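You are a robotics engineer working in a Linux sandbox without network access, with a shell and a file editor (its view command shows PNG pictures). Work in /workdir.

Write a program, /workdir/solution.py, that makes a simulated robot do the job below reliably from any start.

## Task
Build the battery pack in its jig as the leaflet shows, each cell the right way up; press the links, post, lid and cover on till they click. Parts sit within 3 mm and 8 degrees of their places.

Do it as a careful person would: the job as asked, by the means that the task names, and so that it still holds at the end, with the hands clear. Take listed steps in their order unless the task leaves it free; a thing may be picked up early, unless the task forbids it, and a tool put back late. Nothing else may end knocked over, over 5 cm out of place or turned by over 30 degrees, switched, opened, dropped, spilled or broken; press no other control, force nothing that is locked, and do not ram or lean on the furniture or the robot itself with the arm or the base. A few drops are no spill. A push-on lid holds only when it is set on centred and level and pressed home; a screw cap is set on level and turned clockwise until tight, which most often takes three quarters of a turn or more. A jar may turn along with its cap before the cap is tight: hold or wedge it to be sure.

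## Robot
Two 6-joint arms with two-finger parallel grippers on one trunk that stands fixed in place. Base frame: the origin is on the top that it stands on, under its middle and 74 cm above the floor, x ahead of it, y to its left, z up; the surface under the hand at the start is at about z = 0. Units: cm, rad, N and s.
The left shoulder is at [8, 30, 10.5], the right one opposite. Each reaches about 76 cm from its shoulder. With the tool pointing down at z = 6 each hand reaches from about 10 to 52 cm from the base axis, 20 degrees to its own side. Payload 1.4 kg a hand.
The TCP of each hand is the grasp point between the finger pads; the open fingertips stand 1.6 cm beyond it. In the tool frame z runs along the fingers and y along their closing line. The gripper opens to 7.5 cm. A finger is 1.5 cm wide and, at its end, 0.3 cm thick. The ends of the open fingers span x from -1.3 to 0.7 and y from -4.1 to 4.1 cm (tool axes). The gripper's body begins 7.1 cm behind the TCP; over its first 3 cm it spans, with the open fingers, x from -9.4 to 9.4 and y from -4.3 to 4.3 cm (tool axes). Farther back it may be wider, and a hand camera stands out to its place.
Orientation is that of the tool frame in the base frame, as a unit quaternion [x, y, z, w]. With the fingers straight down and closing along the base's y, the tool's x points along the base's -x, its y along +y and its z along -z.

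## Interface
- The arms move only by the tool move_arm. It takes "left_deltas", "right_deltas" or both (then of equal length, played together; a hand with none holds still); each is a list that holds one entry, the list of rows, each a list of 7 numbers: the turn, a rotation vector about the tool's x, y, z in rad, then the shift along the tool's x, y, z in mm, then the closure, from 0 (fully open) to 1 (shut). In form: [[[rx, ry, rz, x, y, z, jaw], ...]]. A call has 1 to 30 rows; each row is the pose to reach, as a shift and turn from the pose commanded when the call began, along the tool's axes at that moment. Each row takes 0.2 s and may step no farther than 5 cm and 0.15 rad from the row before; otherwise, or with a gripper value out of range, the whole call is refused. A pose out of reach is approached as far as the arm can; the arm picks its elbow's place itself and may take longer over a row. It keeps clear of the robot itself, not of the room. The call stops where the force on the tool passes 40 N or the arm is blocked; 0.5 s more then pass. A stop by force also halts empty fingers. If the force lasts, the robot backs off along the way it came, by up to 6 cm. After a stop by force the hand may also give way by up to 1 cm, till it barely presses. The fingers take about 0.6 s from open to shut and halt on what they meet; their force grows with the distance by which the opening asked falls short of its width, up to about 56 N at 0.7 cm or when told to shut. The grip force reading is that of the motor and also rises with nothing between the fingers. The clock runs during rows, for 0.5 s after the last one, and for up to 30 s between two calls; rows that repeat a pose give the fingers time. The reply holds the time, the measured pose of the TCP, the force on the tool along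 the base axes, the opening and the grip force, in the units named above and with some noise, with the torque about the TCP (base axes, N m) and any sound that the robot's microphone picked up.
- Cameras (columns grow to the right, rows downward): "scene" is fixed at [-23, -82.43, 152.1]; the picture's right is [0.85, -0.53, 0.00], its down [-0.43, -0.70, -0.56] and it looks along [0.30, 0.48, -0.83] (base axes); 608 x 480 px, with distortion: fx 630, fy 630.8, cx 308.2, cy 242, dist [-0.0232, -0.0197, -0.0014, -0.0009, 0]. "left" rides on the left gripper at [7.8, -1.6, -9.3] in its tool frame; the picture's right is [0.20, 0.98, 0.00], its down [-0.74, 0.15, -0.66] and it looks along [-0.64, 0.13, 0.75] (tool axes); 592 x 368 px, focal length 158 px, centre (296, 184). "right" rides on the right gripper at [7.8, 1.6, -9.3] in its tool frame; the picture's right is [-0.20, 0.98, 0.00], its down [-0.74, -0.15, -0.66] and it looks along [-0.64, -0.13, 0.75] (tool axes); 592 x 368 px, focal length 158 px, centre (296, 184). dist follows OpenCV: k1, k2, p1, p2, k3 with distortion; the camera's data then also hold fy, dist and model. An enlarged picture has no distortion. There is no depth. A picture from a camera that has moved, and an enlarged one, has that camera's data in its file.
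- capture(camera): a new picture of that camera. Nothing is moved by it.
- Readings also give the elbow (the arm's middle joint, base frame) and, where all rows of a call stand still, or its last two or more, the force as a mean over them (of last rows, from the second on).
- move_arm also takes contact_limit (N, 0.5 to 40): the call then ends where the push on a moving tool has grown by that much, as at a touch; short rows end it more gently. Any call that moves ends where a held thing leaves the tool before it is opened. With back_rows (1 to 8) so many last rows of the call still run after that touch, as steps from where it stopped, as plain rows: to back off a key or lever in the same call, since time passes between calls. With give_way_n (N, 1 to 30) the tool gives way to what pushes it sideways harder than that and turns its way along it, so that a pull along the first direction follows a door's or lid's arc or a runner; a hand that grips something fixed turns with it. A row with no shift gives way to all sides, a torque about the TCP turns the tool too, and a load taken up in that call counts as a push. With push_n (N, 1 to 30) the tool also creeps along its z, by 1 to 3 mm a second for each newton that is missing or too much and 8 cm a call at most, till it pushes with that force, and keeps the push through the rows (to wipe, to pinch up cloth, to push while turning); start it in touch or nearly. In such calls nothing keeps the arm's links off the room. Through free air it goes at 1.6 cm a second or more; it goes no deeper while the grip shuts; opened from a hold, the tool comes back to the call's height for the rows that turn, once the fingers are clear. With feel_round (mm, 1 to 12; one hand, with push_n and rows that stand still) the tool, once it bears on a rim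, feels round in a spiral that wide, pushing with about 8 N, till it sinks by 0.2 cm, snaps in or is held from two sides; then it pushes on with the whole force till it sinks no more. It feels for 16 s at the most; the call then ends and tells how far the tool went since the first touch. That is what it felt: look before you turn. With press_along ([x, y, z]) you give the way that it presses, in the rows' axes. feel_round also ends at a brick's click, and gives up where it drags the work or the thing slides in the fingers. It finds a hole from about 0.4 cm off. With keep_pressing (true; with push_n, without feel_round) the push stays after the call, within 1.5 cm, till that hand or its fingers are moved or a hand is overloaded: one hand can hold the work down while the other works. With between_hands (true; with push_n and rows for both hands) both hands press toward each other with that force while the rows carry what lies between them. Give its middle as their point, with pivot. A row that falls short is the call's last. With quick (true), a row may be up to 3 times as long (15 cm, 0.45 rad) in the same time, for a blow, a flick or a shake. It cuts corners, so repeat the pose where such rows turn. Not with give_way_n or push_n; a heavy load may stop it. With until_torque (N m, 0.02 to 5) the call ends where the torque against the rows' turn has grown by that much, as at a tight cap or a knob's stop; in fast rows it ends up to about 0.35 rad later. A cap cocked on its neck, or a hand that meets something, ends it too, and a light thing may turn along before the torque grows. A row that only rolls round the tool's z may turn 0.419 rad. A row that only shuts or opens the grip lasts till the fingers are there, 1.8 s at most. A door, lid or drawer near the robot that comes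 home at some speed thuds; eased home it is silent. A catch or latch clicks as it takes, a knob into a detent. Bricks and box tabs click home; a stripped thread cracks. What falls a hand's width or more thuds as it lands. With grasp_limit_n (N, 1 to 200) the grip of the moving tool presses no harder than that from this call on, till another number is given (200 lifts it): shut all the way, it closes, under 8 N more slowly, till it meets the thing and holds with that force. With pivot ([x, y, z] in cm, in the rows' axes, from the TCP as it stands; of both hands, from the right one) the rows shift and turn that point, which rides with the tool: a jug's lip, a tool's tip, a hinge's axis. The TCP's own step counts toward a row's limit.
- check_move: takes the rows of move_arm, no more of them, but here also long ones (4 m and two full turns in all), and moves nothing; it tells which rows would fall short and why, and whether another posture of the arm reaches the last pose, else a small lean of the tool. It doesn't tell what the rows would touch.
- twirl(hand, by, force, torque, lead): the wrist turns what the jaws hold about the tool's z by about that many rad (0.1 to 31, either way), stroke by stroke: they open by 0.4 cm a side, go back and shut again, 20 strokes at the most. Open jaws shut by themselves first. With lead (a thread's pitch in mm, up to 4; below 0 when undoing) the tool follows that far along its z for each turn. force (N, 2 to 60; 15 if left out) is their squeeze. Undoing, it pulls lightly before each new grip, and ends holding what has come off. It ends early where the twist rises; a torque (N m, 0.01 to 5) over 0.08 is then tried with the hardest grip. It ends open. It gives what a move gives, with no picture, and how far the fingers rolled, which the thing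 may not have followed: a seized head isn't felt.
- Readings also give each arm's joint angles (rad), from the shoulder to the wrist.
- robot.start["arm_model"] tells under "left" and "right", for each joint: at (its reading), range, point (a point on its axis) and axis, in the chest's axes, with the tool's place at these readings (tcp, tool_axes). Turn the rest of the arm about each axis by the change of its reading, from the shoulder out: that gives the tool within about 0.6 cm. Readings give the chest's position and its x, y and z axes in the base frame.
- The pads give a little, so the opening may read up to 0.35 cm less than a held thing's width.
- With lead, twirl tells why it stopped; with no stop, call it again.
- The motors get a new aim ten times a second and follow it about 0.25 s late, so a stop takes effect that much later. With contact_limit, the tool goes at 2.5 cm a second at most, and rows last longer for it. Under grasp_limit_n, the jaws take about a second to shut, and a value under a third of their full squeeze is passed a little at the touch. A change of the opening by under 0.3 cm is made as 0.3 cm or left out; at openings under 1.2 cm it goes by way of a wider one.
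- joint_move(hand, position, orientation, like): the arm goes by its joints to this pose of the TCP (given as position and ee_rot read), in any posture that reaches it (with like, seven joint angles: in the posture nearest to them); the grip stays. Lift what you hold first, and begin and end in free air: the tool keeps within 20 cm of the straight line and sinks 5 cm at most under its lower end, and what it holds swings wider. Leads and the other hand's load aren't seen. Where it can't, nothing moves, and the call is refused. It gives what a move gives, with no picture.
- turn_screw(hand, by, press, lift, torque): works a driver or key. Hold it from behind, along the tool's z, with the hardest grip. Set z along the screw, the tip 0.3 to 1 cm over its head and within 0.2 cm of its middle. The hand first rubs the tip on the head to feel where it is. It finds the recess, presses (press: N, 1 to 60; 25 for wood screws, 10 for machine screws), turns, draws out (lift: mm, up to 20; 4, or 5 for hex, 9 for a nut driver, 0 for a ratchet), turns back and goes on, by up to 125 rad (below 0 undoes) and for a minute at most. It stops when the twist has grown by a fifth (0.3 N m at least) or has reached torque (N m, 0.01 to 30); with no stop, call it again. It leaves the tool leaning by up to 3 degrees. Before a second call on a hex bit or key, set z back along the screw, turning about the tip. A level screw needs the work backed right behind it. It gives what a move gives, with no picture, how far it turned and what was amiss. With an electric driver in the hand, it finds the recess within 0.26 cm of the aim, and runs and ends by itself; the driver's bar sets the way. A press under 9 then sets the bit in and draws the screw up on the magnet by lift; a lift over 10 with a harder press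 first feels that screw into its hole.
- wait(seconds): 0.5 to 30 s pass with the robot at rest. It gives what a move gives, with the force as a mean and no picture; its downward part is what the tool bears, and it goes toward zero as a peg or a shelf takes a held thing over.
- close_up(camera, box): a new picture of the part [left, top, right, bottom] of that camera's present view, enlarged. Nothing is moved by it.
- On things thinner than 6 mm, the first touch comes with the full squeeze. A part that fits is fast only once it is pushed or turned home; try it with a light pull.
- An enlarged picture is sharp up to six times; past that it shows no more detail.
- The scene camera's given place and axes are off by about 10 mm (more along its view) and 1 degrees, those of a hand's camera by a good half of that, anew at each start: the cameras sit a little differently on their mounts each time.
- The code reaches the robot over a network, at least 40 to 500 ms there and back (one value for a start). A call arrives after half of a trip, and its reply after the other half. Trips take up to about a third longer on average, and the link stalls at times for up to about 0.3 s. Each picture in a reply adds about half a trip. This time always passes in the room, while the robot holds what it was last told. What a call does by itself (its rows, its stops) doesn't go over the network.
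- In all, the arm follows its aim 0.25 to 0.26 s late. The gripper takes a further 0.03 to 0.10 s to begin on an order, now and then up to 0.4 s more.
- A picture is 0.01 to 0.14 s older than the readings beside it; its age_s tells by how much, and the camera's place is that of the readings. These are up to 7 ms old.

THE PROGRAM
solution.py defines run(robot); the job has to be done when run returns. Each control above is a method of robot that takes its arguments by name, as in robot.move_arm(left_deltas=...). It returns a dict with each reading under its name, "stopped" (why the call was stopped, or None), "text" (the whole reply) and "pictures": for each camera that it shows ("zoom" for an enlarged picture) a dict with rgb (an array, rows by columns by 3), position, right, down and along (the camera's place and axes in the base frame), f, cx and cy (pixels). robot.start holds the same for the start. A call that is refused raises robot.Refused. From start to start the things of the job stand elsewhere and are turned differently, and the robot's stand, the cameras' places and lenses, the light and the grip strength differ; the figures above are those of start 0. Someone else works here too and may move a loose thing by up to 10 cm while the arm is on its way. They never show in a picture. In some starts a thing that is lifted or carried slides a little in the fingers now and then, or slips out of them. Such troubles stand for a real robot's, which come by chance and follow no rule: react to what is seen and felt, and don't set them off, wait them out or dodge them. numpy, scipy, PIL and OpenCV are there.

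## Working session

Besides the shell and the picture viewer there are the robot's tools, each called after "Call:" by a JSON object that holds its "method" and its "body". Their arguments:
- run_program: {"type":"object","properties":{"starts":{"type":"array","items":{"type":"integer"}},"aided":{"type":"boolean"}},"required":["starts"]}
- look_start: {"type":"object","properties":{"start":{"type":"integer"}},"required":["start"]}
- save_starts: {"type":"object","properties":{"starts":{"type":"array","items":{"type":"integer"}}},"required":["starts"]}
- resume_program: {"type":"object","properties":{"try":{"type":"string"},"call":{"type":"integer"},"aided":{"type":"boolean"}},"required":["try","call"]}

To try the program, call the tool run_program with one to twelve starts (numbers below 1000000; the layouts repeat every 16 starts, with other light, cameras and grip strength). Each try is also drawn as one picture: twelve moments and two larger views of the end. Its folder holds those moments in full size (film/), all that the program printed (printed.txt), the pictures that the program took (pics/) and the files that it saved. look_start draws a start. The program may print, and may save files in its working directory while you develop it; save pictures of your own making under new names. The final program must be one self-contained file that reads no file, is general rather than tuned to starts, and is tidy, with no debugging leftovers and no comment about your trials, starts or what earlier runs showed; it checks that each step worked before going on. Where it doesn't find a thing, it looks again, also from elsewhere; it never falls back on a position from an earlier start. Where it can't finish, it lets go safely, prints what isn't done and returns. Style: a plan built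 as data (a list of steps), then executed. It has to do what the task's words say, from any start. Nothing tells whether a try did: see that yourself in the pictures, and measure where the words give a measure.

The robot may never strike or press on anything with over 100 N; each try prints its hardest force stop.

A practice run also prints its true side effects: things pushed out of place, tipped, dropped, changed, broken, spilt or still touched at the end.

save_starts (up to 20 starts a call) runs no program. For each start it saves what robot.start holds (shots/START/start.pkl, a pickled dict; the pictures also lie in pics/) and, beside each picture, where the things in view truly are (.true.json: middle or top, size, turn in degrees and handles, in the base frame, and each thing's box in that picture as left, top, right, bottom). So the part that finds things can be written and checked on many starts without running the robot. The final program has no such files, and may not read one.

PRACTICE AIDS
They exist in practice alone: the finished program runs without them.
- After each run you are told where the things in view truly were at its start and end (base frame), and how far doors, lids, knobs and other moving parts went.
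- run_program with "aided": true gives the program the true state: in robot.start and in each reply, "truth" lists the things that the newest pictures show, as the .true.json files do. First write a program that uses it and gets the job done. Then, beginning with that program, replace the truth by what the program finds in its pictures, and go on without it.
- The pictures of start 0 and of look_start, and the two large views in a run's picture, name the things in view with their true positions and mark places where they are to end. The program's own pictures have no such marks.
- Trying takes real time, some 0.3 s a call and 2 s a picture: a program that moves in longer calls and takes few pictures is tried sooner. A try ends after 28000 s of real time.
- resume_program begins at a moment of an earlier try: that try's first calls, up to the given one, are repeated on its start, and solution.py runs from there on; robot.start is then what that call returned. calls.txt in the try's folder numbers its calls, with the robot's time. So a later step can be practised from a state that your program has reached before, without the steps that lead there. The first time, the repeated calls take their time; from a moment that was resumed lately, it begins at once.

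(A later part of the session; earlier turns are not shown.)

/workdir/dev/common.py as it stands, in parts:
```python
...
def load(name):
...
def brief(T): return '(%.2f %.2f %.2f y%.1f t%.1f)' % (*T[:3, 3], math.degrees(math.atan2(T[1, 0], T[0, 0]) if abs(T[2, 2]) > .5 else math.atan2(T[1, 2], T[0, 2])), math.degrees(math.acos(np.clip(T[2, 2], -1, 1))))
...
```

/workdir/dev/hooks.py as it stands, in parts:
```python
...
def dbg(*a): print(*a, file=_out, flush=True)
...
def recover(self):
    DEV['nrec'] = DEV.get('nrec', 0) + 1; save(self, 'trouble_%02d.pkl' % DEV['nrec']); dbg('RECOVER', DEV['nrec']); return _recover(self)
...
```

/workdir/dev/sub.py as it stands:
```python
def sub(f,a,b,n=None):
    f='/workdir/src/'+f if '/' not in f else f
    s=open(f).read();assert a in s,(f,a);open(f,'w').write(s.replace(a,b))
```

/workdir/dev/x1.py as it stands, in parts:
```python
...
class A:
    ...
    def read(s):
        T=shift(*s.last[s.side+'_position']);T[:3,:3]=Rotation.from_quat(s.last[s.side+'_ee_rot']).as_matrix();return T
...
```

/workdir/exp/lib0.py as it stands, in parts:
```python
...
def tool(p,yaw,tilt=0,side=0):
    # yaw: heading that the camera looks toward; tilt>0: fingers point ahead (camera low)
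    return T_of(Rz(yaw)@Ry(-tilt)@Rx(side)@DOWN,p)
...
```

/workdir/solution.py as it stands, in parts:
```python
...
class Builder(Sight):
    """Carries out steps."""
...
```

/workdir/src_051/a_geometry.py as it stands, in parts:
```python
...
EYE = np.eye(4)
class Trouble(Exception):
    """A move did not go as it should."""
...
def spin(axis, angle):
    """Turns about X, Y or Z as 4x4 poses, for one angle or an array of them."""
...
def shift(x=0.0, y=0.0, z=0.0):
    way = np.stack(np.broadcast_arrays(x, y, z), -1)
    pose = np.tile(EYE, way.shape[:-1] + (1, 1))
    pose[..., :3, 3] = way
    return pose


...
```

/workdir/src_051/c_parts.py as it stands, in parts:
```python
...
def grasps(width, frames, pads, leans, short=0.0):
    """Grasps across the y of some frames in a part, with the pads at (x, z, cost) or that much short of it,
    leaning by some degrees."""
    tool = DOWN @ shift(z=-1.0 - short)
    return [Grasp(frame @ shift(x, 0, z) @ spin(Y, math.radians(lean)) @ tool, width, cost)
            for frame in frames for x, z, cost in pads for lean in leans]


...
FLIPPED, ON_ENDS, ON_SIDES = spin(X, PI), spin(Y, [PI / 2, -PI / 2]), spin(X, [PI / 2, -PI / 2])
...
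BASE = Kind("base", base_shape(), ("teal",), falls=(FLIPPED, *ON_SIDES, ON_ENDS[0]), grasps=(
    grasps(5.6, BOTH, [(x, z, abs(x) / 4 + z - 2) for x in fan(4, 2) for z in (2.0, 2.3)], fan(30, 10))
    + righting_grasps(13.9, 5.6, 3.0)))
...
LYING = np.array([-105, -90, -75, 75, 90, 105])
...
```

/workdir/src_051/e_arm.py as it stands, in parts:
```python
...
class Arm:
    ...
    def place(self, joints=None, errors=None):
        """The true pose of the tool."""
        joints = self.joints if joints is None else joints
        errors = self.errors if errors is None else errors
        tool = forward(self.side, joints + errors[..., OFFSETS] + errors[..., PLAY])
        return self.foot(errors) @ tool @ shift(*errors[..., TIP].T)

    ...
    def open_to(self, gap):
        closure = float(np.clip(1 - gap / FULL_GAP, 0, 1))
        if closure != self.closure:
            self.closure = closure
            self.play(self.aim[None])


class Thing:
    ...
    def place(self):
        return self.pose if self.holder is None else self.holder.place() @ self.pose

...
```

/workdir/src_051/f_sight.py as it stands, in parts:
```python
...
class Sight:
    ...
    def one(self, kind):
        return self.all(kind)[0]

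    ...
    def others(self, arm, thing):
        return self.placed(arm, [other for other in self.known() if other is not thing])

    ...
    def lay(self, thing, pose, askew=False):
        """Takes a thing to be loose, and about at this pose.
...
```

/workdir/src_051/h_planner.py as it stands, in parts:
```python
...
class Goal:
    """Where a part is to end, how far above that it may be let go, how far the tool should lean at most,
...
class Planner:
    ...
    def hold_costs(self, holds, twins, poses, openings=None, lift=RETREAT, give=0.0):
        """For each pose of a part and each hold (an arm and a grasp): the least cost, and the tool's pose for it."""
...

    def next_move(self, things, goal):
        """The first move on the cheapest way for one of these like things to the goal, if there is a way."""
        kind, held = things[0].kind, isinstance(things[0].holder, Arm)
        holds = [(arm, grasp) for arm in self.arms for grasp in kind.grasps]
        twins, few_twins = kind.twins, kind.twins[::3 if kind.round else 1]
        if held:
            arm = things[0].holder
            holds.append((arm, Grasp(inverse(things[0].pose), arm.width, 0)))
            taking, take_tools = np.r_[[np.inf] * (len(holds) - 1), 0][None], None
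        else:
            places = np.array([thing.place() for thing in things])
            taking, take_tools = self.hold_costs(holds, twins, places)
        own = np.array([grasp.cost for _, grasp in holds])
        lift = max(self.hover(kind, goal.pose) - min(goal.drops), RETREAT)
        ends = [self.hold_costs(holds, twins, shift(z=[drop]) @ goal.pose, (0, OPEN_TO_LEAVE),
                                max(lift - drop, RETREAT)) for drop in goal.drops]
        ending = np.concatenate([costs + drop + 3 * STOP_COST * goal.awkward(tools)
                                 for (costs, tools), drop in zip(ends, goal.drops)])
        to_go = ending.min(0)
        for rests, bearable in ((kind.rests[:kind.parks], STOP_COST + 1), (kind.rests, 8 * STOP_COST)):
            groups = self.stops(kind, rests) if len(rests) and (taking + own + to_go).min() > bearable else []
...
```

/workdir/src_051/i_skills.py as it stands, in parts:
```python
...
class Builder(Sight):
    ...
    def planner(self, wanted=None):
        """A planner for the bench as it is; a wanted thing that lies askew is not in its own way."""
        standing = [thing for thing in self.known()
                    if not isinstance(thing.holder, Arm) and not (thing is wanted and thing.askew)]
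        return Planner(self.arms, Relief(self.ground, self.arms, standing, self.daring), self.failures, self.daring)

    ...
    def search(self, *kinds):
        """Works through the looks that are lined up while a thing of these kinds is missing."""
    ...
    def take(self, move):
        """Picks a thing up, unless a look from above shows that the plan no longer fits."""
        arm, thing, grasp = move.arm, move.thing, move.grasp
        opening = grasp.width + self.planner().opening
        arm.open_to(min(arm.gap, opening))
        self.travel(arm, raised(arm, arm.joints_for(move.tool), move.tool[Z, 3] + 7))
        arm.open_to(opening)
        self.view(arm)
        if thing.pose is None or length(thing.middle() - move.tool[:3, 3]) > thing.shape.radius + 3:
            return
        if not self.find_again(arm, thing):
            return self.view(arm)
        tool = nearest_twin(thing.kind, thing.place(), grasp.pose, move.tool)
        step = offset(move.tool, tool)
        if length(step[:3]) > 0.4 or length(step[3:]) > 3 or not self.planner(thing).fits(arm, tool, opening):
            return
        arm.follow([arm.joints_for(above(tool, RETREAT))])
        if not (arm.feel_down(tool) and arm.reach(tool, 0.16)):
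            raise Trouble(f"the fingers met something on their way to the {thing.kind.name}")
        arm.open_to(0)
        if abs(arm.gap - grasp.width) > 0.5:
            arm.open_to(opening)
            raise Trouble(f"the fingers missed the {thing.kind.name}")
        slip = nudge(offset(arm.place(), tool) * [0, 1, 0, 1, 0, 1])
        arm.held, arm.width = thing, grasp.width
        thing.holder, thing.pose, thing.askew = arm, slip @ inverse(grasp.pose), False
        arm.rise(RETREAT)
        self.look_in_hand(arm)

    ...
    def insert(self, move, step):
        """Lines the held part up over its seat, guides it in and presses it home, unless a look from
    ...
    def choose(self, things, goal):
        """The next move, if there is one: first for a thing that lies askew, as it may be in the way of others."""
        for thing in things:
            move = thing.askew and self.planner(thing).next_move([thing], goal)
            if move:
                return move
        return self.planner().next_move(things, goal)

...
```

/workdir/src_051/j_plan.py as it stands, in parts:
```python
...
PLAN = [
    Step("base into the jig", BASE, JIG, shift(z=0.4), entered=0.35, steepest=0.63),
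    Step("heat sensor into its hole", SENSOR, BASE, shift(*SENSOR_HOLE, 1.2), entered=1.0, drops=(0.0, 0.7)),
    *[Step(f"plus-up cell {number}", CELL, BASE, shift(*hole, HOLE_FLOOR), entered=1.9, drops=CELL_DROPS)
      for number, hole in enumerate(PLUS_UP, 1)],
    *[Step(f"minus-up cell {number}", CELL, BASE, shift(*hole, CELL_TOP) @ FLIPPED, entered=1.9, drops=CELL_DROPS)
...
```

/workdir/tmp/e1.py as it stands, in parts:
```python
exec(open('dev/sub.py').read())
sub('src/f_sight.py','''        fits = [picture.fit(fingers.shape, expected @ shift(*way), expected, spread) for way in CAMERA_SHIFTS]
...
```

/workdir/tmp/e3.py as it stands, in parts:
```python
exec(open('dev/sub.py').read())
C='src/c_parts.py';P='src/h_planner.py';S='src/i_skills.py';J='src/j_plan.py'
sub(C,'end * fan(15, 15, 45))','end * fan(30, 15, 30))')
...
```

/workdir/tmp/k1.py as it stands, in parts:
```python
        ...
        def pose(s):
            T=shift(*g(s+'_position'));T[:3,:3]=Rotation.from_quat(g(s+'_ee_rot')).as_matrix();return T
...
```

```bash
cd /workdir; cat dev/common.py | head -80; ls runs/051_start1697/*.pkl | head -20; cat dev/hooks.py | head -120; cat src/c_parts.py | sed -n 1,200p
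```

```text
import sys,pickle,glob,json,time,os
sys.path.insert(0,'/workdir')
import tools
for _f in sorted(glob.glob('/workdir/src/?_*.py')): exec(compile(open(_f).read(),_f,'exec'))
np.set_printoptions(precision=3,suppress=True,linewidth=200)
def overlay(p,items,k=1,others=()):
    im=cv2.resize(np.ascontiguousarray(p.rgb[:,:,::-1]),None,fx=k,fy=k,interpolation=cv2.INTER_CUBIC)
    for sh,M in items:
        P,_=p.outline(sh,M,others,3)
        for u,v in np.rint((p.project(carry(M,P))+0.5)*k-0.5).astype(int): im[v,u]=(255,0,255);im[v,u+1]=(255,255,255)
    return im
def fitdims(make,par,views,fixed=(),reaches=(5,4,3,3,2.5,2,2,2),sd=.3,quiet=False):
    """views: dicts p,key,arg,pre(optional pose between key pose and object),others ; poses: dict key->[M,M0,sd6]"""
    views,poses=views;par=dict(par);keys=[k for k in par if k not in fixed];p0=np.array([par[k] for k in keys]);nk=len(keys);pk=list(poses)
    for rc in reaches:
        N=nk+6*len(pk);H=np.zeros((N,N));b=np.zeros(N);qs=[];cache={}
        H[:nk,:nk]+=np.eye(nk)/sd**2;b[:nk]+=(np.array([par[k] for k in keys])-p0)/sd**2
        for v in views:
            a=v.get('arg')
            if a not in cache:
                sh=make(par,a);cache[a]=sh,np.array([(make(dict(par,**{k:par[k]+1e-4}),a).edges[:,:6]-sh.edges[:,:6])/1e-4 for k in keys])
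            sh,dE=cache[a];p=v['p'];M=poses[v['key']][0];P,al=p.outline(sh,M,v.get('others',()),3)
            if 'keep' in v: k_=v['keep'](P);P,al=P[k_],al[k_]
            E=sh.edges;D=E[:,3:6]-E[:,:3];t=np.clip(((P[:,None]-E[:,:3])*D).sum(2)/np.maximum((D*D).sum(1),1e-12),0,1)
            e=length(E[:,:3]+t[...,None]*D-P[:,None]).argmin(1);t=t[np.arange(len(P)),e]
            S=carry(M,P);px=p.project(S);n=unit(p.project(carry(M,P+.01*al))-px)[:,::-1]*[1,-1];off,w=p.nearest_edges(px,n,rc);r=-off
            g=p.focal/S[:,2:]*np.c_[n,-(n*S[:,:2]).sum(1)/S[:,2]]@M[:3,:3]
            J=np.c_[((dE[:,e,:3]+t[:,None]*(dE[:,e,3:]-dE[:,e,:3]))*g).sum(2).T,np.cross(P,g),g];sc=max(.8,rc/2.5);W=w/(1+(r/sc)**2)**2/sc**2*.3
            ix=np.r_[np.arange(nk),nk+6*pk.index(v['key'])+np.arange(6)];H[np.ix_(ix,ix)]+=J.T@(J*W[:,None]);b[ix]+=J.T@(W*r);qs.append((w*(np.abs(r)<1)).mean())
        for i,k in enumerate(pk):
            M,M0,s=poses[k];ix=nk+6*i+np.arange(6);H[ix,ix]+=1/np.array(s)**2;b[ix]+=offset(M0,M)/np.array(s)**2
        x=-np.linalg.solve(H,b)
        for k,d in zip(keys,x): par[k]+=d
        for i,k in enumerate(pk): poses[k][0]=poses[k][0]@nudge(x[nk+6*i:nk+6*i+6])
    s=np.sqrt(np.diag(np.linalg.inv(H)))
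    if not quiet: print('q',np.round(np.percentile(qs,[0,10,50,90]),2),', '.join('%s=%.3f(%.0f)'%(k,par[k],1000*e) for k,e in zip(keys,s)))
    return par
def load(name):
    st=pickle.load(open(name,'rb'))
    class R: start=pickle.load(open('/workdir/shots/0/start.pkl','rb'))
    w=Builder(R)
    for a,d in zip(w.arms,st['arms']): a.__dict__.update(d)
    w.belief.spread=st['spread'];w.ground.heights=st['heights']
    for t,(p,h) in zip(w.things,st['things']):
        t.pose=p;t.holder=None if h is None else (w.arms if h[0]=='arm' else w.things)[h[1]]
        if h and h[0]=='arm': t.holder.held=t
    for t,a in zip(w.things,st.get('askew',[])): t.askew=a
    return w
def brief(T): return '(%.2f %.2f %.2f y%.1f t%.1f)' % (*T[:3, 3], math.degrees(math.atan2(T[1, 0], T[0, 0]) if abs(T[2, 2]) > .5 else math.atan2(T[1, 2], T[0, 2])), math.degrees(math.acos(np.clip(T[2, 2], -1, 1))))
import re,functools
@functools.cache
def shots(run):
    """(file, json, side, gap, time) of every picture that the program took"""
    fs=sorted(glob.glob(run+'/pics/*.png'),key=lambda f:int(os.path.basename(f).split('_')[0]))[3:]
    P=[(float(m.group(2)),m.group(1),float(m.group(3))) for m in (re.match(r'  P (.) t([\d.]+).* g([-\d.]+) ',l) for l in open(run+'/out.txt')) if m]
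    ts=[float(l.split()[1]) for l in open(run+'/calls.txt') if 'close_up' in l or 'capture' in l];out=[]
    for f,t in zip(fs,ts):
        last=[g for g in P if g[0]<=t+.05][-1];out.append((f,json.load(open(f[:-3]+'json')),last[1],last[2],t))
    return out
def at(w,run,n):
    """arm and n-th picture of a run; sets the arm's joints and gap"""
    f,d,side,gap,t=shots(run)[n];d=dict(d,rgb=cv2.imread(f)[:,:,::-1].copy())
    cam=np.eye(4);cam[:3,:3]=np.c_[d['right'],d['down'],d['along']];cam[:3,3]=d['position'];cam=squared(cam)
    arm=w.arms[side=='r'];arm.gap=gap;arm.joints=arm.joints_at_look=backward(arm.side,cam@inverse(camera_mount(arm.side)))
    p=Picture(d,arm.balance,arm.table);p.covered=p.mask([(finger_solids(arm.gap,-6.9)+[GRIPPER_BODY],inverse(arm.mount()))],1+p.focal/200);return arm,p
def showing(w,run,point,radius,t0=0,t1=1e9,off=110,big=40):
    ns=[]
    for n,(f,d,side,gap,t) in enumerate(shots(run)):
        if n<2 or not t0<=t<=t1 or 'zoom' not in f: continue
        arm=w.arms[side=='r'];cam=np.eye(4);cam[:3,:3]=np.c_[d['right'],d['down'],d['along']];cam[:3,3]=d['position']
        v=carry(inverse(arm.eye(backward(arm.side,squared(cam)@inverse(camera_mount(arm.side))))),np.array([point],float))[0]
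        if v[2]>5 and abs(v[:2]/v[2]*d['f']+[d['cx'],d['cy']]-[296,184]).max()<off and d['f']*radius/v[2]>big: ns.append(n)
    return ns
def squared(T):
    T=T.copy();u,_,v=np.linalg.svd(T[:3,:3]);T[:3,:3]=u@v;return T
runs/051_start1697/state.pkl
runs/051_start1697/state_00.pkl
runs/051_start1697/state_01.pkl
runs/051_start1697/state_02.pkl
runs/051_start1697/state_03.pkl
runs/051_start1697/state_04.pkl
runs/051_start1697/state_05.pkl
runs/051_start1697/state_06.pkl
runs/051_start1697/state_07.pkl
runs/051_start1697/state_08.pkl
runs/051_start1697/state_09.pkl
runs/051_start1697/state_10.pkl
runs/051_start1697/state_11.pkl
runs/051_start1697/state_hopeless0.pkl
runs/051_start1697/state_hopeless1.pkl
runs/051_start1697/trouble_01.pkl
runs/051_start1697/trouble_02.pkl
runs/051_start1697/trouble_03.pkl
runs/051_start1697/trouble_04.pkl
runs/051_start1697/trouble_05.pkl


# ================================================================ development only
import pickle, time, os
np.set_printoptions(precision=2, suppress=True, linewidth=220)
_out = open('out.txt', 'w'); _count = itertools.count(); os.makedirs('dbg', exist_ok=True); DEV = {}; FULL = list(PLAN)
def dbg(*a): print(*a, file=_out, flush=True)
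def brief(T): return '(%.2f %.2f %.2f y%.1f t%.1f)' % (*T[:3, 3], math.degrees(math.atan2(T[1, 0], T[0, 0]) if abs(T[2, 2]) > .5 else math.atan2(T[1, 2], T[0, 2])), math.degrees(math.acos(np.clip(T[2, 2], -1, 1))))
_measure = Sight.measure
def measure(self, arm, picture, thing, others=None, hint=None):
    s = _measure(self, arm, picture, thing, others, hint); n = next(_count)
    im = np.ascontiguousarray(picture.rgb[:, :, ::-1]); oth = self.others(arm, thing) if others is None else others
    exp = s.pose @ inverse(nudge(s.evidence[2]))
    for M, col, sp in ((exp, (0, 255, 255), 12), (s.pose, (255, 0, 255), 4)):
        for u, v in np.rint(picture.project(carry(M, picture.outline(thing.shape, M, oth, sp)[0]))).astype(int): im[v, u:u + 2] = col
    text = '%d %s %s e%.2f p%.2f' % (n, arm.side[0], thing.kind.name, s.edges, s.paint) + ' askew' * thing.askew
    cv2.putText(im, text, (3, 14), 0, .5, (0, 255, 255), 1); cv2.imwrite('dbg/%04d.jpg' % n, im)
    dbg('  M', text, 'OK' if s.good else '--', brief(arm.eye() @ s.pose), 'step', s.evidence[2] * [57.3, 57.3, 57.3, 10, 10, 10])
    return s
Sight.measure = measure
def save(w, name):
    r = w.robot; w.robot = None
    for a in w.arms: a.robot = None
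    w.planner()
    st = dict(arms=[{k: v for k, v in a.__dict__.items() if k not in ('held',)} for a in w.arms], spread=w.belief.spread, askew=[t.askew for t in w.things], heights=w.ground.heights,
              things=[(t.pose, None if t.holder is None else ('arm', w.arms.index(t.holder)) if t.holder in w.arms else ('thing', w.things.index(t.holder))) for t in w.things])
    pickle.dump(st, open(name, 'wb')); w.robot = r
    for a in w.arms: a.robot = r
_note = Arm.note
def note(self, reply):
    _note(self, reply); DEV['reply'] = reply
    if reply.get('truth'): DEV['truth'] = reply['truth']
Arm.note = note
_play = Arm.play
def play(self, rows, **o):
    try: return _play(self, rows, **o)
    finally:
        r = DEV['reply']; P = self.place(); snd = [l for l in r['text'].split('\n') if any(k in l for k in ('sound', 'click', 'thud', 'heard'))]
        dbg('  P %s t%.1f n%d' % (self.side[0], r['t'], len(rows)), P[:3, 3], 'off', (P[:3, 3] - self.place(rows[-1] if DEV.get('want') is None else DEV['want'])[:3, 3]) * 10, 'c' if DEV.pop('want', None) is None else 'w', 'F', np.round(r[self.side + '_ft_force']), 'g%.2f' % self.gap, (r['stopped'] or '')[:150].replace('the force on the tool changed by as much as was asked; the commanded pose now lies on the row', 'TOUCH')[:110], *snd)
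Arm.play = play
def traced(cls, name, show):
    f = getattr(cls, name)
    def g(self, *a, **k):
        t = time.process_time()
        try: r = f(self, *a, **k)
        except Trouble as e: dbg('TROUBLE in', name, e); raise
        s = show(self, a, r)
        if s is not None: dbg(name.upper(), s, 'cpu %.1f/%.0f' % (time.process_time() - t, time.process_time()))
        return r
    setattr(cls, name, g)
traced(Planner, 'next_move', lambda s, a, m: 'NONE' if m is None else '%s %s %s w%.1f tool %s tilt %.0f %s drop %.2f final %s' % (m.arm.side, m.thing.kind.name, brief(m.thing.place()), m.grasp.width, m.tool[:3, 3], math.degrees(math.acos(min(1, -m.tool[2, 2]))), '' if m.target is None else brief(m.target), m.drop, m.final))
traced(Builder, 'view', lambda s, a, r: 'missing ' + ' '.join(t.kind.name for t in s.things if t.pose is None))
traced(Builder, 'inspect', lambda s, a, r: a[2].name)
traced(Builder, 'accomplish', lambda s, a, r: save(s, 'state_%02d.pkl' % [x.name for x in FULL].index(a[0].name)) or a[0].name + ' ' + '=' * 30)
traced(Builder, 'begin', lambda s, a, r: save(s, 'state.pkl') or '')
_lead = Arm.lead
def lead(self, rows, *a, **o):
    DEV['want'] = rows[-1] if len(rows) <= 30 else None
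    return _lead(self, rows, *a, **o)
Arm.lead = lead

_truth = open('truth.txt', 'w')
class Spy:
    def __init__(self, r): self.r = r; self.start = r.start; self.Refused = r.Refused
    def __getattr__(self, k):
        f = getattr(self.r, k)
        def g(**a):
            try: rep = f(**a)
            except self.Refused as e: dbg('REFUSED', k, e); raise
            if k != 'move_arm' and rep.get('truth'):
                print(rep.get('t'), a.get('camera'), '|'.join('%s %s y%s t%s' % (t['name'], t.get('centre'), t.get('yaw'), t.get('tilt')) for t in rep['truth']), file=_truth, flush=True)
            if k == 'move_arm' and (rep['stopped'] and 'as much as' not in rep['stopped'] or 'short' in rep['text']): dbg('TEXT', rep['text'].replace('\n', ' / ')[:1500])
            return rep
        return g
_run = run
def run(robot):
    t = time.time(); _run(Spy(robot)); dbg('END real %.0f cpu %.0f' % (time.time() - t, time.process_time()))
_next = Planner.next_move
def next_move(self, *a):
    m = _next(self, *a)
    if m is None: save(DEV['w'], 'state_hopeless%d.pkl' % DEV['w'].daring)
    return m
Planner.next_move = next_move
_init = Builder.__init__
def init(self, r): _init(self, r); DEV['w'] = self
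Builder.__init__ = init
_recover = Builder.recover
def recover(self):
    DEV['nrec'] = DEV.get('nrec', 0) + 1; save(self, 'trouble_%02d.pkl' % DEV['nrec']); dbg('RECOVER', DEV['nrec']); return _recover(self)
Builder.recover = recover

NAMES = {'cell': 'green cell', 'base': 'pack base', 'link': 'cell link', 'sensor': 'heat sensor', 'post': 'post', 'lid': 'lid', 'cover': 'cover', 'jig': 'jig'}
def true_of(t):
    c = [np.array(x['centre']) for x in DEV.get('truth', []) if NAMES[t.kind.name] in x['name'] and 'centre' in x]
    return min(c, key=lambda p: length(p - t.middle())) if c else None
_guide = Builder.guide_in
def guide_in(self, arm, seat, *a):
    t, b = arm.held, self.one(BASE); T, B = true_of(t), true_of(b)
    if T is not None and B is not None and t is not b:
        e = (t.middle() - b.middle()) - (T - B); R = arm.place()[:3, :3]
        dbg('RELERR', arm.side[0], t.kind.name, 'up' if t.place()[2, 2] > 0 else 'down', 'tool', np.round(10 * e @ R, 1), 'base', np.round(10 * e @ b.place()[:3, :3], 1), 'baseerr', np.round(10 * (b.middle() - B), 1))
    return _guide(self, arm, seat, *a)
Builder.guide_in = guide_in
_ease = Builder.ease_down
def ease_down(arm, seat, goal, enough):
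    h = _ease(arm, seat, goal, enough); dbg('EASE %s %.2f %s' % (arm.held.kind.name, h, 'in' if arm.clicked or h <= max(goal, enough) else 'STUCK')); return h
Builder.ease_down = staticmethod(ease_down)
_snote = Spy.__getattr__
def _getattr(self, k):
    g = _snote(self, k)
    def f(**a):
        rep = g(**a)
        if rep.get('truth'): DEV['truth'] = rep['truth']
        return rep
    return f
Spy.__getattr__ = _getattr


# ---------------------------------------------------------------- the parts

HOLES = [((column - 2) * 2.7, row * 1.3) for column in range(5) for row in (1, -1)]
LINK_FINS = [(-1.35, 1.3), (-1.35, -1.3), (4.05, 1.3), (4.05, -1.3)]
POST_FIN, SENSOR_HOLE = (-5.4, 0.0), (1.35, 0.0)
POCKETS = [(4.2 * column, y) for column in range(-2, 3) for y in (-2.7, 2.7)]
COVER_MOUTH = slab(2.53, 3.13, 0.53, [(0, 0.12), (0, 0.36)])


def base_shape():
    fin = block((-0.125, 0.125, -0.5, 0.5, 3.0), (-0.125, 0.125, -0.5, 0.5, 5.2), (-0.075, 0.075, -0.45, 0.45, 5.4))
    fins = [shift(*at) for at in LINK_FINS] + [shift(*POST_FIN) @ spin(Z, PI / 2)]
    labels = [spin(Z, turn) @ shift(2.484 * k, -2.8) @ spin(X, PI / 2) for k in range(-2, 3) for turn in (0, PI)]
    return Shape(Solid("teal", slab(13.9, 5.6, 0.92, plain(0.16, 2.47)), creases=True),
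                 Solid("teal", slab(13.5, 5.2, 0.7, plain(2.47, 3.0)), creases=True, foot=False),
                 Solid("yellow", box(-7.7, -6.85, -0.7, 0.7, 0.2, 2.0), creases=True),
                 *[Solid("teal", carry(pose, fin), foot=False) for pose in fins],
                 *[Mark("teal", rod(1.162, plain(2.96), *at)) for at in HOLES],
                 Mark("teal", rod(0.442, plain(2.96), *SENSOR_HOLE)),
                 *[Mark("any", carry(pose, box(-1, 1, 1.28, 2.07, 0))) for pose in labels])


def jig_shape():
    def rail(paint, turn, start, end, inner):
        levels = [(start, end, inner + cut, inner + 0.81, z) for cut, z in ((0, 0.4), (0, 1.2), (0.2, 1.4))]
        return Solid(paint, carry(spin(Z, turn), block(*levels)), creases=True)
    return Shape(Solid("steel", slab(19.55, 8.77, 0.48, plain(0.23, 0.36))), Solid("any", box(-1, 1, -1, 1, 0, 0.23)),
                 rail("steel", 0, -6, 6, 2.855), rail("steel", PI, -6, 6, 2.855), rail("steel", -PI / 2, -2.8, 2.8, 7),
                 rail("yellow", PI / 2, 0.8, 2.8, 7), rail("yellow", PI / 2, -2.8, -0.8, 7),
                 *[Solid("any", rod(0.48, plain(0.5, 0.8), x, y, sides=6)) for x in (-8.9, 8.9) for y in (-3.41, 3.41)])


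def rack_shape():
    return Shape(Solid("wood", slab(20.8, 9.2, 0.42, plain(0, 1.25)), creases=True),
                 *[Solid("any", box(x - 0.8, x + 0.8, -0.88, 0.88, 0, 0.15)) for x in (-11.2, 11.2)],
                 *[Mark("any", rod(1.195, plain(1.25), *at)) for at in POCKETS])


def stand_shape():
    return Shape(Solid("wood", slab(3.22, 3.22, 0.42, plain(0, 1.45)), creases=True),
                 Solid("metal", box(-3.2, 3.2, -0.88, 0.88, 0, 0.12)), Mark("any", rod(0.477, plain(1.45))),
                 *[Solid("any", rod(0.47, plain(0.22, 0.55), x, sides=6)) for x in (-2.5, 2.5)])


def sensor_shape():
    return Shape(Solid("shiny", rod(0.4, [(0, 0.08), (0.08, 0), (2.9, 0)]), creases=True),
                 Solid("white", rod(0.4, [(2.9, 0), (4.12, 0), (4.2, 0.08)]), foot=False))


def cell_shape():
    return Shape(Solid("green", rod(1.12, [(0, 0.05), (0.05, 0), (3.38, 0)]), top=False),
                 Solid("red", rod(1.122, plain(3.38, 4.1)), creases=True),
                 Solid("green", rod(1.12, [(4.1, 0), (4.23, 0), (4.28, 0.08)]), foot=False),
                 Mark("red", rod(0.977, plain(4.29))), Mark("metal", rod(0.49, plain(4.29))),
                 Mark("metal", rod(0.94, plain(0))[:, ::-1]))


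def link_shape():
    return Shape(Solid("orange", slab(4.4, 1.6, 0.5, [(0, 0), (0.9, 0), (0.94, 0.04)])),
                 Mark("any", box(-0.156, 0.156, -0.537, 0.537, 0.94)),
                 *[Mark("metal", box(x - 0.796, x + 0.796, -0.398, 0.398, 0.98)) for x in (-1.2, 1.2)])


def post_shape():
    contacts = [spin(Z, turn) @ shift(y=-1.3) @ spin(X, PI / 2) for turn in (0, PI)]
    return Shape(Solid("black", slab(2.02, 2.59, 0.34, [(1.0, 0), (4.39, 0), (4.6, 0.21)]), foot=False),
                 Solid("black", slab(1.78, 3.42, 0.13, plain(0, 0.97), y=0.48)),
                 Solid("red", slab(1.78, 0.97, 0.15, plain(0, 0.95), y=-1.7)),
                 Mark("red", box(-0.745, 0.745, -1.02, -0.075, 4.6)),
                 *[Mark("any", carry(pose, box(-0.45, 0.45, 2.69, 4.21, 0))) for pose in contacts])


def lid_shape():
    return Shape(Solid("teal", slab(14.1, 5.75, 0.93, [(0, 0), (3.45, 0), (3.6, 0.15)])),
                 Mark("hole", box(-6.46, -4.38, -1.32, 1.32, 3.6)),
                 Mark("teal", slab(14.0, 5.68, 0.87, plain(0))[:, ::-1]))


def cover_shape():
    return Shape(Solid("yellow", slab(2.53, 3.13, 0.53, [(0, 0), (2.08, 0), (2.2, 0.12)])),
                 Mark("yellow", slab(2.1, 2.7, 0.3, plain(0))[:, ::-1]))


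def finger_solids(gap, root=-4.0):
    """Both fingers at this opening, in the tool's axes, from the tips back to the given z."""
    tip, waist = np.array([-0.58, 0.65, 0, 0.285, 1.6]), np.array([-2.85, 0.7, 0.06, 0.73, -1.14])
    back = waist + np.array([0.9, -0.035, -0.067, -0.38, 1]) * (root - waist[4])
    solids = []
    for outlines, top in ((block(back, waist), False), (block(waist, tip), True)):
        outlines = outlines + [0, gap / 2, 0]
        solids += [Solid("black", side, foot=False, top=top) for side in (outlines, outlines[:, ::-1] * [1, -1, 1])]
    return solids


GRIPPER_BODY = Solid("black", box(-9.4, 0.9, -4.3, 4.3, -12.0, -6.9))


@dataclass
class Grasp:
    """Where the tool stands in a part's own axes, how wide the part is there, and how poor a hold it is."""
    pose: np.ndarray
    width: float
    cost: float


def grasps(width, frames, pads, leans, short=0.0):
    """Grasps across the y of some frames in a part, with the pads at (x, z, cost) or that much short of it,
    leaning by some degrees."""
    tool = DOWN @ shift(z=-1.0 - short)
    return [Grasp(frame @ shift(x, 0, z) @ spin(Y, math.radians(lean)) @ tool, width, cost)
            for frame in frames for x, z, cost in pads for lean in leans]


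def fan(degrees, step, about=0):
    return about + np.arange(-degrees, degrees + 1, step)


def righting_grasps(size_x, size_y, size_z):
    """Grasps that take a long box from its back or side onto its end, and from there onto its bottom."""
    flanks = [shift(z=size_z / 2) @ spin(X, turn) @ frame for turn in (PI / 2, -PI / 2) for frame in BOTH]
    return [grasp for end in (1, -1) for grasp in (
        grasps(size_z, flanks, [(end * (size_x / 2 - 0.6), size_y / 2 - 0.9, 2)], end * fan(30, 15, 30))
        + grasps(size_y, BOTH, [(end * (size_x / 2 - 1.7), size_z - 1.2, 2)], end * fan(7, 7, 45))
        + grasps(size_y, BOTH, [(end * (size_x / 2 - 1.7), 1.2, 2)], end * fan(24, 12, 156)))]


@dataclass(eq=False)
class Kind:
    """A sort of thing: the paints that give it away, the ways it rests on a table, the turns about its z that
    leave it the same, and the grasps that hold it. The first few rests (parks) will do for setting it down.
    Its falls are the rests that it only gets into by mishap; let go tilted by up to its give, it comes to rest."""
    name: str
    shape: Shape
    clues: tuple = ()
    count: int = 1
    rests: tuple = (EYE,)
    twins: int = 1
    grasps: tuple = ()
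    parks: int = 1
    falls: tuple = ()
    give: float = 0.0

    def __post_init__(self):
        self.paint, self.round = self.shape.solids[0].paint, self.twins > 2
        self.twins = spin(Z, np.arange(self.twins) * 2 * PI / self.twins)
        rests, usual = np.array([*self.rests, *self.falls]), len(self.rests)
        corners = carry(rests, self.shape.corners)
        middles = carry(rests, self.shape.middle[None])[:, 0]
        self.rests = shift(-middles[:, X], -middles[:, Y], -corners[..., Z].min(1)) @ rests
        self.lies, self.falls = self.turned(self.rests[:usual]), self.turned(self.rests[usual:])
        fingers = {width: Shape(*finger_solids(width + 0.4)).spots for width in {grasp.width for grasp in self.grasps}}
        self.grasps = [grasp for grasp in self.grasps if not any(
            solid.contains(carry(grasp.pose, fingers[grasp.width]), 0.15).any() for solid in self.shape.solids)]

    def fallen(self, pose):
        return len(self.falls) > 0 and pose[Z, Z] < 0.5

    def turned(self, rests):
        """Rests at each heading that looks different, in steps of 30 degrees."""
        return np.array([spin(Z, step * PI / 6) @ rest for rest in rests for step in range(12)
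                         if step * len(self.twins) < 12 or abs(rest[Z, Z]) < 0.5]).reshape(-1, 4, 4)


BOTH, ACROSS = spin(Z, [0, PI]), spin(Z, [PI / 2, -PI / 2])
FLIPPED, ON_ENDS, ON_SIDES = spin(X, PI), spin(Y, [PI / 2, -PI / 2]), spin(X, [PI / 2, -PI / 2])
ROUND_THE_BACK = fan(130, 10, 180)
JIG = Kind("jig", jig_shape(), ("steel",))
RACK = Kind("rack", rack_shape(), ("wood",), twins=2)
STAND = Kind("sensor stand", stand_shape(), ("wood",), twins=2)
BASE = Kind("base", base_shape(), ("teal",), falls=(FLIPPED, *ON_SIDES, ON_ENDS[0]), grasps=(
    grasps(5.6, BOTH, [(x, z, abs(x) / 4 + z - 2) for x in fan(4, 2) for z in (2.0, 2.3)], fan(30, 10))
    + righting_grasps(13.9, 5.6, 3.0)))
LID = Kind("lid", lid_shape(), ("teal",), falls=(FLIPPED, *ON_SIDES, *ON_ENDS), grasps=(
    grasps(5.75, BOTH, [(x, 2.2, abs(x)) for x in fan(4, 2)], fan(30, 10)) + righting_grasps(14.1, 5.75, 3.6)))
COVER = Kind("cover", cover_shape(), ("yellow",), twins=2, falls=(FLIPPED, ON_SIDES[0], ON_ENDS[0]), give=0.35, grasps=[
    grasp for width, frames in ((3.13, [EYE]), (2.53, ACROSS[:1])) for grasp in (
        grasps(width, frames, [(0, 1.3, 0)], fan(40, 10)) + grasps(width, frames, [(0, 1.15, 1.0)], ROUND_THE_BACK))])
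LINK = Kind("link", link_shape(), ("orange", "wood"), 4, twins=2, falls=(FLIPPED, ON_SIDES[0]), give=0.35, grasps=(
    grasps(1.6, [EYE], [(0, 1.0, 0), (0, 1.12, 0.8)], fan(45, 5))
    + grasps(1.6, [EYE], [(0, 0, 1.0)], fan(30, 15, 180))
    + grasps(4.4, ACROSS[:1], [(0, 1.0, 1.0), (0, 1.12, 1.8)], fan(40, 10))
    + grasps(4.4, ACROSS[:1], [(0, 0.47, 2.0)], ROUND_THE_BACK, short=0.6)))
STEEP = np.array([40, 45, 50, 55, 60, 70, 80, 90, 100, 110, 120, 130])
POST = Kind("post", post_shape(), ("black",), rests=(EYE, *ON_ENDS), parks=3, grasps=(
    grasps(2.6, BOTH, [(0, 3.3, 0)], fan(30, 10)) + grasps(2.0, ACROSS, [(0, 3.3, 0)], fan(30, 10))
    + [grasp for side in (1, -1) for grasp in grasps(2.6, BOTH, [(0.25 * side, 3.4, 0.2)], side * STEEP)
       + grasps(4.4, BOTH, [(0.25 * side, 0.5, 1.0)], side * STEEP[4:])]))
LYING = np.array([-105, -90, -75, 75, 90, 105])
CELL = Kind("cell", cell_shape(), ("green", "red"), 10, rests=(EYE, FLIPPED, ON_ENDS[0]), twins=36, parks=2, grasps=(
    grasps(2.2, [EYE], [(0, 3.7, 0)], fan(60, 6)) + grasps(2.2, [EYE], [(0, 0.6, 0)], fan(60, 6, 180))
    + grasps(2.2, [EYE], [(0.38, 3.7, 0.8)], fan(24, 6, 24)) + grasps(2.2, [EYE], [(-0.38, 0.6, 0.8)], fan(24, 6, 204))
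    + grasps(2.2, [EYE], [(0, 2.15, 0), (0, 0.9, 0.5), (0, 3.4, 0.5)], LYING)))
SENSOR = Kind("sensor", sensor_shape(), ("white",), rests=(EYE, ON_ENDS[0]), twins=36, grasps=(
    grasps(0.8, [EYE], [(0, 3.5, 0)], fan(30, 6))
    + [grasp for side in (1, -1) for grasp in grasps(0.8, [EYE], [(0.45 * side, 3.5, 1.0)], side * STEEP[:5])]))
KINDS = (JIG, RACK, BASE, LID, STAND, COVER, LINK, POST, CELL, SENSOR)
```

```bash
cd /workdir; cat > tmp/gaps.py <<'E'
import re,glob,collections
res=collections.defaultdict(list)
for f in sorted(glob.glob('runs/0[45]*_start*/out.txt')):
    lines=open(f).read().split('\n')
    for i,l in enumerate(lines):
        m=re.match(r'NEXT_MOVE (left|right) ([a-z ]+) \((.*?)\) w([\d.]+) tool \[.*?\] tilt +\d+  drop',l)
        if not m: continue
        w=float(m[4]); prev=None; askew=False
        for k in lines[i+1:i+80]:
            if k.startswith('NEXT_MOVE') or k.startswith('RECOVER'): break
            if 'askew OK' in k: askew=True
            g=re.search(r'^  P '+m[1][0]+r' .* g([\d.]+)',k)
            if g:
                g=float(g[1])
                if prev is not None and prev>w+0.6 and g<prev-0.3 and g>0.1:
                    res[(m[2],w,askew)].append((round(g-w,2),f[5:18])); break
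                prev=g
import numpy as np
for k,v in sorted(res.items()):
    a=np.array([x[0] for x in v])
    print(k,len(a),np.percentile(a,[0,5,50,95,100]).round(2),[x for x in v if x[0]>0.08][:8])
E
python3 tmp/gaps.py
```

```text
('base', 3.0, False) 1 [-0.04 -0.04 -0.04 -0.04 -0.04] []
('base', 3.0, True) 1 [-0.04 -0.04 -0.04 -0.04 -0.04] []
('base', 5.6, False) 60 [-0.08 -0.08 -0.06 -0.05 -0.04] []
('base', 5.6, True) 5 [-0.06 -0.06 -0.06 -0.05 -0.05] []
('cell', 2.2, False) 508 [-0.13 -0.12 -0.09 -0.07 -0.05] []
('cell', 2.2, True) 15 [-0.12 -0.11 -0.09  0.03  0.26] [(0.26, '051_start1697')]
('cover', 2.5, False) 25 [-0.09 -0.09 -0.06 -0.04 -0.04] []
('cover', 2.5, True) 1 [-0.05 -0.05 -0.05 -0.05 -0.05] []
('cover', 3.1, False) 37 [-0.07 -0.07 -0.06 -0.04 -0.03] []
('lid', 3.6, False) 4 [-0.1  -0.09 -0.06 -0.06 -0.06] []
('lid', 5.8, False) 58 [-0.13 -0.12 -0.11 -0.09 -0.09] []
('lid', 5.8, True) 1 [-0.12 -0.12 -0.12 -0.12 -0.12] []
('link', 1.6, False) 196 [-0.12 -0.1  -0.08 -0.06 -0.06] []
('link', 4.4, False) 37 [-0.14 -0.14 -0.12 -0.11 -0.11] []
('link', 4.4, True) 2 [-0.13 -0.13 -0.12 -0.12 -0.12] []
('post', 2.0, False) 3 [-0.1  -0.1  -0.09 -0.07 -0.07] []
('post', 2.6, False) 72 [-0.84 -0.11 -0.09 -0.08 -0.08] []
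('post', 2.6, True) 7 [-0.11 -0.1  -0.09 -0.08 -0.08] []
('post', 4.4, False) 5 [-0.11 -0.11 -0.1  -0.08 -0.08] []
('sensor', 0.8, False) 51 [-0.18 -0.16 -0.15 -0.12 -0.12] []
```

```bash
cd /workdir; python3 - <<'E'
exec(open('dev/sub.py').read())
sub('src/h_planner.py','''    def next_move(self, things, goal):
        """The first move on the cheapest way for one of these like things to the goal, if there is a way."""
''','''    def next_move(self, things, goal, shares=(1,)):
        """The first move on the cheapest way for one of these like things to the goal, if there is a way.
        To take one, the fingers have to be clear at these shares of their opening."""
''')
sub('src/h_planner.py','''self.hold_costs(holds, twins, places)
''','''self.hold_costs(holds, twins, places, [share * self.opening for share in shares])
''')
sub('src/i_skills.py','''        """The next move, if there is one: first for a thing that lies askew, as it may be in the way of others."""
        for thing in things:
            move = thing.askew and self.planner(thing).next_move([thing], goal)
''','''        """The next move, if there is one: first for a thing that lies askew, as it may be in the way of others,
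        and best so that the fingers meet nothing else as they shut."""
        for shares, thing in itertools.product([(0, 0.5, 1), (1,)], things):
            move = thing.askew and self.planner(thing).next_move([thing], goal, shares)
''')
sub('src/i_skills.py','''        if abs(arm.gap - grasp.width) > 0.5:
            arm.open_to(opening)
            raise Trouble(f"the fingers missed the {thing.kind.name}")
''','''        if not -0.5 < arm.gap - grasp.width < 0.1:
            arm.open_to(opening)
            raise Trouble(f"the fingers did not shut on the {thing.kind.name} alone")
''')
E
cat > tmp/t1.py <<'E'
import sys; sys.path.insert(0,'dev')
from common import *
w=load('runs/051_start1697/trouble_03.pkl')
arm=[a for a in w.arms if a.held][0]; t=arm.held; arm.held=None
d=np.array([math.sin(math.radians(102.3))*math.cos(math.radians(11)),math.sin(math.radians(102.3))*math.sin(math.radians(11)),math.cos(math.radians(102.3))])
P=shift(25.68,1.40,4.95)@spin(Z,math.radians(11))@spin(Y,math.radians(102.3))
w.lay(t,P,True); print(brief(t.place()))
step=PLAN[4]; goal=Goal(w.one(BASE).place()@step.seat,step.drops,step.steepest,step.clicks)
for shares in [(1,),(0,.5,1)]:
    t0=time.time(); m=w.planner(t).next_move([t],goal,shares)
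    print(shares, None if m is None else (m.arm.side,m.tool[:3,3],math.degrees(math.acos(-m.tool[2,2])),m.grasp.pose[:3,3]),time.time()-t0)
E
python3 tmp/t1.py
```

```text
(25.68 1.40 4.95 y11.0 t102.3)
(1,) ('right', array([25.983,  1.306,  5.762]), 19.980894269961773, array([-0.866,  0.   ,  0.1  ])) 11.095109939575195
(0, 0.5, 1) None 10.311592817306519
```

```bash
cd /workdir; python3 - <<'E'
exec(open('dev/sub.py').read())
sub('src/c_parts.py','''    + grasps(2.2, [EYE], [(0, 2.15, 0), (0, 0.9, 0.5), (0, 3.4, 0.5)], LYING)))
''','''    + grasps(2.2, [EYE], [(0, 2.15, 0), (0, 0.9, 0.5), (0, 3.4, 0.5)], LYING)
    + grasps(4.35, shift(z=2.15) @ ON_SIDES, [(0, 0.1, 4.0)], [0])))
''')
E
python3 tmp/t1.py; cat dev/rs.py; awk '$2>368 && $2<390' runs/051_start1697/calls.txt | cut -c1-150
```

```text
(25.68 1.40 4.95 y11.0 t102.3)
(1,) ('right', array([25.983,  1.306,  5.762]), 19.980894269961773, array([-0.866,  0.   ,  0.1  ])) 10.829464673995972
(0, 0.5, 1) ('left', array([27.932,  2.032,  5.55 ]), 15.803353220735229, array([-0.  , -1.1 ,  2.15])) 11.266479253768921
"""rs.py RUN INDEX : builds solution.py that resumes after PLAN[INDEX] (-1: after the survey) and prints the call to resume from"""
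import sys,re,os,base64,zlib
run,idx=sys.argv[1],int(sys.argv[2])
data=open(run+('/state_%02d.pkl'%idx if idx>=0 else '/state.pkl'),'rb').read()
names=['base into','heat sensor']+['plus-up cell %d'%i for i in range(1,6)]+['minus-up cell %d'%i for i in range(1,6)]+['link %d'%i for i in range(1,5)]+['terminal','lid','contact']
t=None
for l in open(run+'/out.txt'):
    m=re.match(r'  P . t([\d.]+)',l)
    if m: t=float(m.group(1))
    if l.startswith('ACCOMPLISH '+names[idx] if idx>=0 else 'BEGIN'): break
calls=[l.split() for l in open(run+'/calls.txt') if 'move_arm' in l]
c=min(calls,key=lambda c:abs(float(c[1])-t))
open('/workdir/tmp/resume.py','w').write('''
import base64, zlib
def _begin(w):
    st = pickle.loads(zlib.decompress(base64.b64decode(%r)))
    for a, d in zip(w.arms, st['arms']): d.pop('robot'); a.__dict__.update(d)
    w.belief.spread = st['spread']; w.ground.heights = st['heights']
    for t, (p, h) in zip(w.things, st['things']):
        t.pose = p; t.holder = None if h is None else (w.arms if h[0] == 'arm' else w.things)[h[1]]
    w.at_work = True; dbg('BEGIN')
Builder.begin = _begin
PLAN[:] = PLAN[%d:]
'''%(base64.b64encode(zlib.compress(data)),idx+1))
os.system('/workdir/dev/mk.sh dev/hooks.py tmp/resume.py '+' '.join(sys.argv[3:]));print('call',c,t)
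236 369.7 s move_arm
237 369.8 s close_up
238 370.1 s close_up
239 373.0 s move_arm
240 373.9 s move_arm
241 374.7 s move_arm
242 375.7 s move_arm
243 381.8 s move_arm
244 387.4 s move_arm
245 387.4 s capture
246 388.3 s close_up
```

```bash
cd /workdir; cat > dev/rs2.py <<'E'
import sys,os,base64,zlib
data=open(sys.argv[1],'rb').read(); a,b=map(int,sys.argv[2:4])
open('/workdir/tmp/resume.py','w').write('''
import base64, zlib
def _begin(w):
    st = pickle.loads(zlib.decompress(base64.b64decode(%r)))
    for a, d in zip(w.arms, st['arms']): d.pop('robot'); a.__dict__.update(d)
    w.belief.spread = st['spread']; w.ground.heights = st['heights']
    for t, (p, h) in zip(w.things, st['things']):
        t.pose = p; t.holder = None if h is None else (w.arms if h[0] == 'arm' else w.things)[h[1]]
        if h and h[0] == 'arm': t.holder.held = t
    w.at_work = True; dbg('BEGIN'); w.recover()
Builder.begin = _begin
PLAN[:] = PLAN[%d:%d]
'''%(base64.b64encode(zlib.compress(data)),a,b))
os.system('/workdir/dev/mk.sh dev/hooks.py tmp/resume.py')
E
python3 dev/rs2.py runs/051_start1697/trouble_03.pkl 4 5; python3 -c "import ast;ast.parse(open('solution.py').read())"; cat src/e_arm.py | sed -n 60,239p
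```

```text
import 0.7s
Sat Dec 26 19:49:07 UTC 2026
    def joints_for(self, poses):
        own = inverse(self.foot(self.errors)) @ poses @ shift(*-self.errors[TIP])
        return backward(self.side, own) - self.errors[OFFSETS] - self.errors[PLAY]

    def play(self, rows, **options):
        """Commands rows of joint angles; tells whether it got to the end without a touch."""
        for first in range(0, len(rows), 30):
            some = rows[first:first + 30]
            steps = offset(forward(self.side, self.aim), forward(self.side, some)) * [1, 1, 1, 10, 10, 10]
            deltas = [step + [self.closure] for step in steps.tolist()]
            try:
                reply = self.robot.move_arm(**{self.side + "_deltas": [deltas]}, **options)
            except self.robot.Refused as refusal:
                raise Trouble(refusal) from None
            self.note(reply)
            self.clicked |= any(sound in reply["text"].partition("heard:")[2] for sound in ("click", "snap"))
            stopped, short = reply["stopped"] or "", " short" in reply["text"]
            self.aim = self.joints if stopped or short else some[-1]
            if "as much as was asked" in stopped:
                return False
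            if stopped or self.dropped():
                raise Trouble(stopped or f"the {self.held.kind.name} has left the fingers")
            if short and self.distance(self.place(some[-1])) > 1:
                raise Trouble("the arm fell short")
        return True

    def spaced(self, path, pace):
        """Rows along a path of joint angles (a function of 0 to 1), easing in and out."""
        for count in itertools.count(2):
            share = np.linspace(0, 1, count)
            rows = path((share - 0.1 * np.sin(2 * PI * share))[:, None])
            poses = forward(self.side, rows)
            steps = offset(poses[:-1], poses[1:])
            if length(steps[:, :3]).max() < 0.11 and length(steps[:, 3:]).max() < pace:
                return rows[1:]

    def line(self, joints, pose, pace):
        start = self.place(joints)
        step = offset(start, pose)
        return self.spaced(lambda share: self.joints_for(start @ nudge(share * step)), pace)

    def lead(self, rows, free=True, **options):
        """Moves through rows with each joint's command ahead of it by its friction. In free air, what
        is left over at the end tells how far the arm stands off its command."""
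        if np.abs(self.aim - self.joints).max() > 0.04:
            self.relax()
        ahead, commands = self.aim - self.joints, []
        for before, row in zip([self.joints, *rows], rows):
            ahead = np.clip(ahead + 5 * (row - before), -FRICTION, FRICTION)
            commands.append(row + ahead)
        arrived = self.play(np.array(commands), **options)
        if arrived and free:
            self.aim = self.aim + 0.6 * (self.joints - rows[-1])
        return arrived

    def follow(self, stations):
        """Goes by the joints from station to station."""
        self.lead(np.concatenate([self.spaced(lambda share: start + share * (end - start), 3.6)
                                  for start, end in zip([self.joints, *stations], stations)]))

    def slide(self, pose, pace=1.0, **options):
        """Goes in a straight line; tells whether it got there."""
        return self.lead(self.line(self.joints, pose, pace), **options)

    def feel_down(self, pose):
        """Goes down to a pose, unless it touches something; a first light touch may be no more than friction."""
        return any(self.slide(pose, contact_limit=limit) or self.place()[Z, 3] - pose[Z, 3] < 0.4
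                   for limit in (9, 12, 15))

    def reach(self, pose, within):
        """Goes to a pose, and again while it is farther off than that; tells whether it came near."""
        for _ in range(4):
            if self.distance(pose) > within:
                self.slide(pose)
        return self.distance(pose) < 2 * within

    def rise(self, height):
        self.slide(shift(z=height) @ self.place())

    def lean(self, pose, stir=0.0):
        """Aims at a pose beyond what the tool touches, and stirs round it that far."""
        rows = self.line(self.aim, pose, 0.4)
        self.play(np.r_[rows, self.joints_for(shift(*stir * STIR) @ pose)] if stir else rows)

    def relax(self):
        start, end = self.aim, self.joints
        self.play(self.spaced(lambda share: start + share * (end - start), 1.0))

    def open_to(self, gap):
        closure = float(np.clip(1 - gap / FULL_GAP, 0, 1))
        if closure != self.closure:
            self.closure = closure
            self.play(self.aim[None])


class Thing:
    """A thing on the bench. Its pose is in its holder's axes (a hand, or the thing that it is built
    onto), or the table's; it is None while the thing has to be looked for. A thing that has fallen has
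    tumbled; if it fell onto others, it lies askew."""

    def __init__(self, kind):
        self.kind, self.shape = kind, kind.shape
        self.pose = self.holder = self.slots = None
        self.askew = self.tumbled = False

    @property
    def loose(self):
        return bool(self.kind.grasps) and self.holder is None

    def place(self):
        return self.pose if self.holder is None else self.holder.place() @ self.pose

    def middle(self):
        return carry(self.place(), self.shape.middle[None])[0]

    def correct(self, step):
        if self.pose is not None:
            self.pose = self.pose @ nudge(step)


def doubt(pose, turns, shifts):
    """The spread of a pose in its own axes, for likely turns and shifts along the axes that it is given in."""
    back = np.kron(np.eye(2), pose[:3, :3].T) * np.r_[turns, shifts]
    return back @ back.T


class Belief:
    """A Kalman filter over the errors of the arms and the poses of the things."""

    def __init__(self, arms, things):
        self.members, size = [*arms, *things], 0
        for member in self.members:
            count = len(ARM_DOUBT) if member in arms else 6
            member.slots, size = np.arange(size, size + count), size + count
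        self.spread = np.zeros((size, size))
        for arm in arms:
            self.restart(arm, np.diag(ARM_DOUBT ** 2))

    def restart(self, member, spread):
        self.spread[member.slots] = self.spread[:, member.slots] = 0
        self.loosen(member, spread)

    def loosen(self, member, spread):
        self.spread[np.ix_(member.slots, member.slots)] += spread

    def forget_play(self, arm):
        """The farther an arm has gone since its last look, the less is known about its play."""
        way = length(arm.joints - arm.joints_at_look)
        kept = 0.85 * math.exp(-way / 0.4) if way > 1e-4 else 1.0
        slots, arm.joints_at_look = arm.slots[PLAY], arm.joints
        arm.errors[PLAY] *= kept
        self.spread[slots] *= kept
        self.spread[:, slots] *= kept
        self.spread[slots, slots] += (1 - kept ** 2) * ARM_DOUBT[PLAY] ** 2

    def expect(self, arm, thing):
        """The thing's pose for the arm's camera, how that hangs on the state, and its spread."""
        tiny, world = 1e-5, thing.place()
        seen = inverse(arm.eye()) @ world
        errors = arm.errors + tiny * np.eye(len(ARM_DOUBT))
        tools = arm.place() if thing.holder is arm else arm.place(errors=errors)
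        slopes = np.zeros((6, len(self.spread)))
        slopes[:, arm.slots] = offset(seen, inverse(tools @ arm.mount(errors)) @ world).T / tiny
        member = thing
        while isinstance(member, Thing) and member.slots is not None:
            place = member.place()
            slopes[:, member.slots] = offset(world, place @ nudge(tiny * np.eye(6)) @ inverse(place) @ world).T / tiny
            member = member.holder
        radius, sight = thing.shape.radius, inverse(seen)[:3, 3] - thing.shape.middle
        spread = slopes @ self.spread @ slopes.T + np.diag([(0.001 + 0.01 / radius) ** 2] * 3 + [1e-4] * 3)
        spread[3:, 3:] += np.outer(sight, sight) * (0.0005 + 0.008 / radius) ** 2
        return seen, slopes, spread

    def learn(self, slopes, spread, step, information):
        prior = np.linalg.inv(spread)
        gain = self.spread @ slopes.T @ prior
        self.spread -= gain @ (spread - np.linalg.inv(prior + information)) @ gain.T
        self.spread = (self.spread + self.spread.T) / 2
        for member in self.members:
            member.correct(gain[member.slots] @ step)
```

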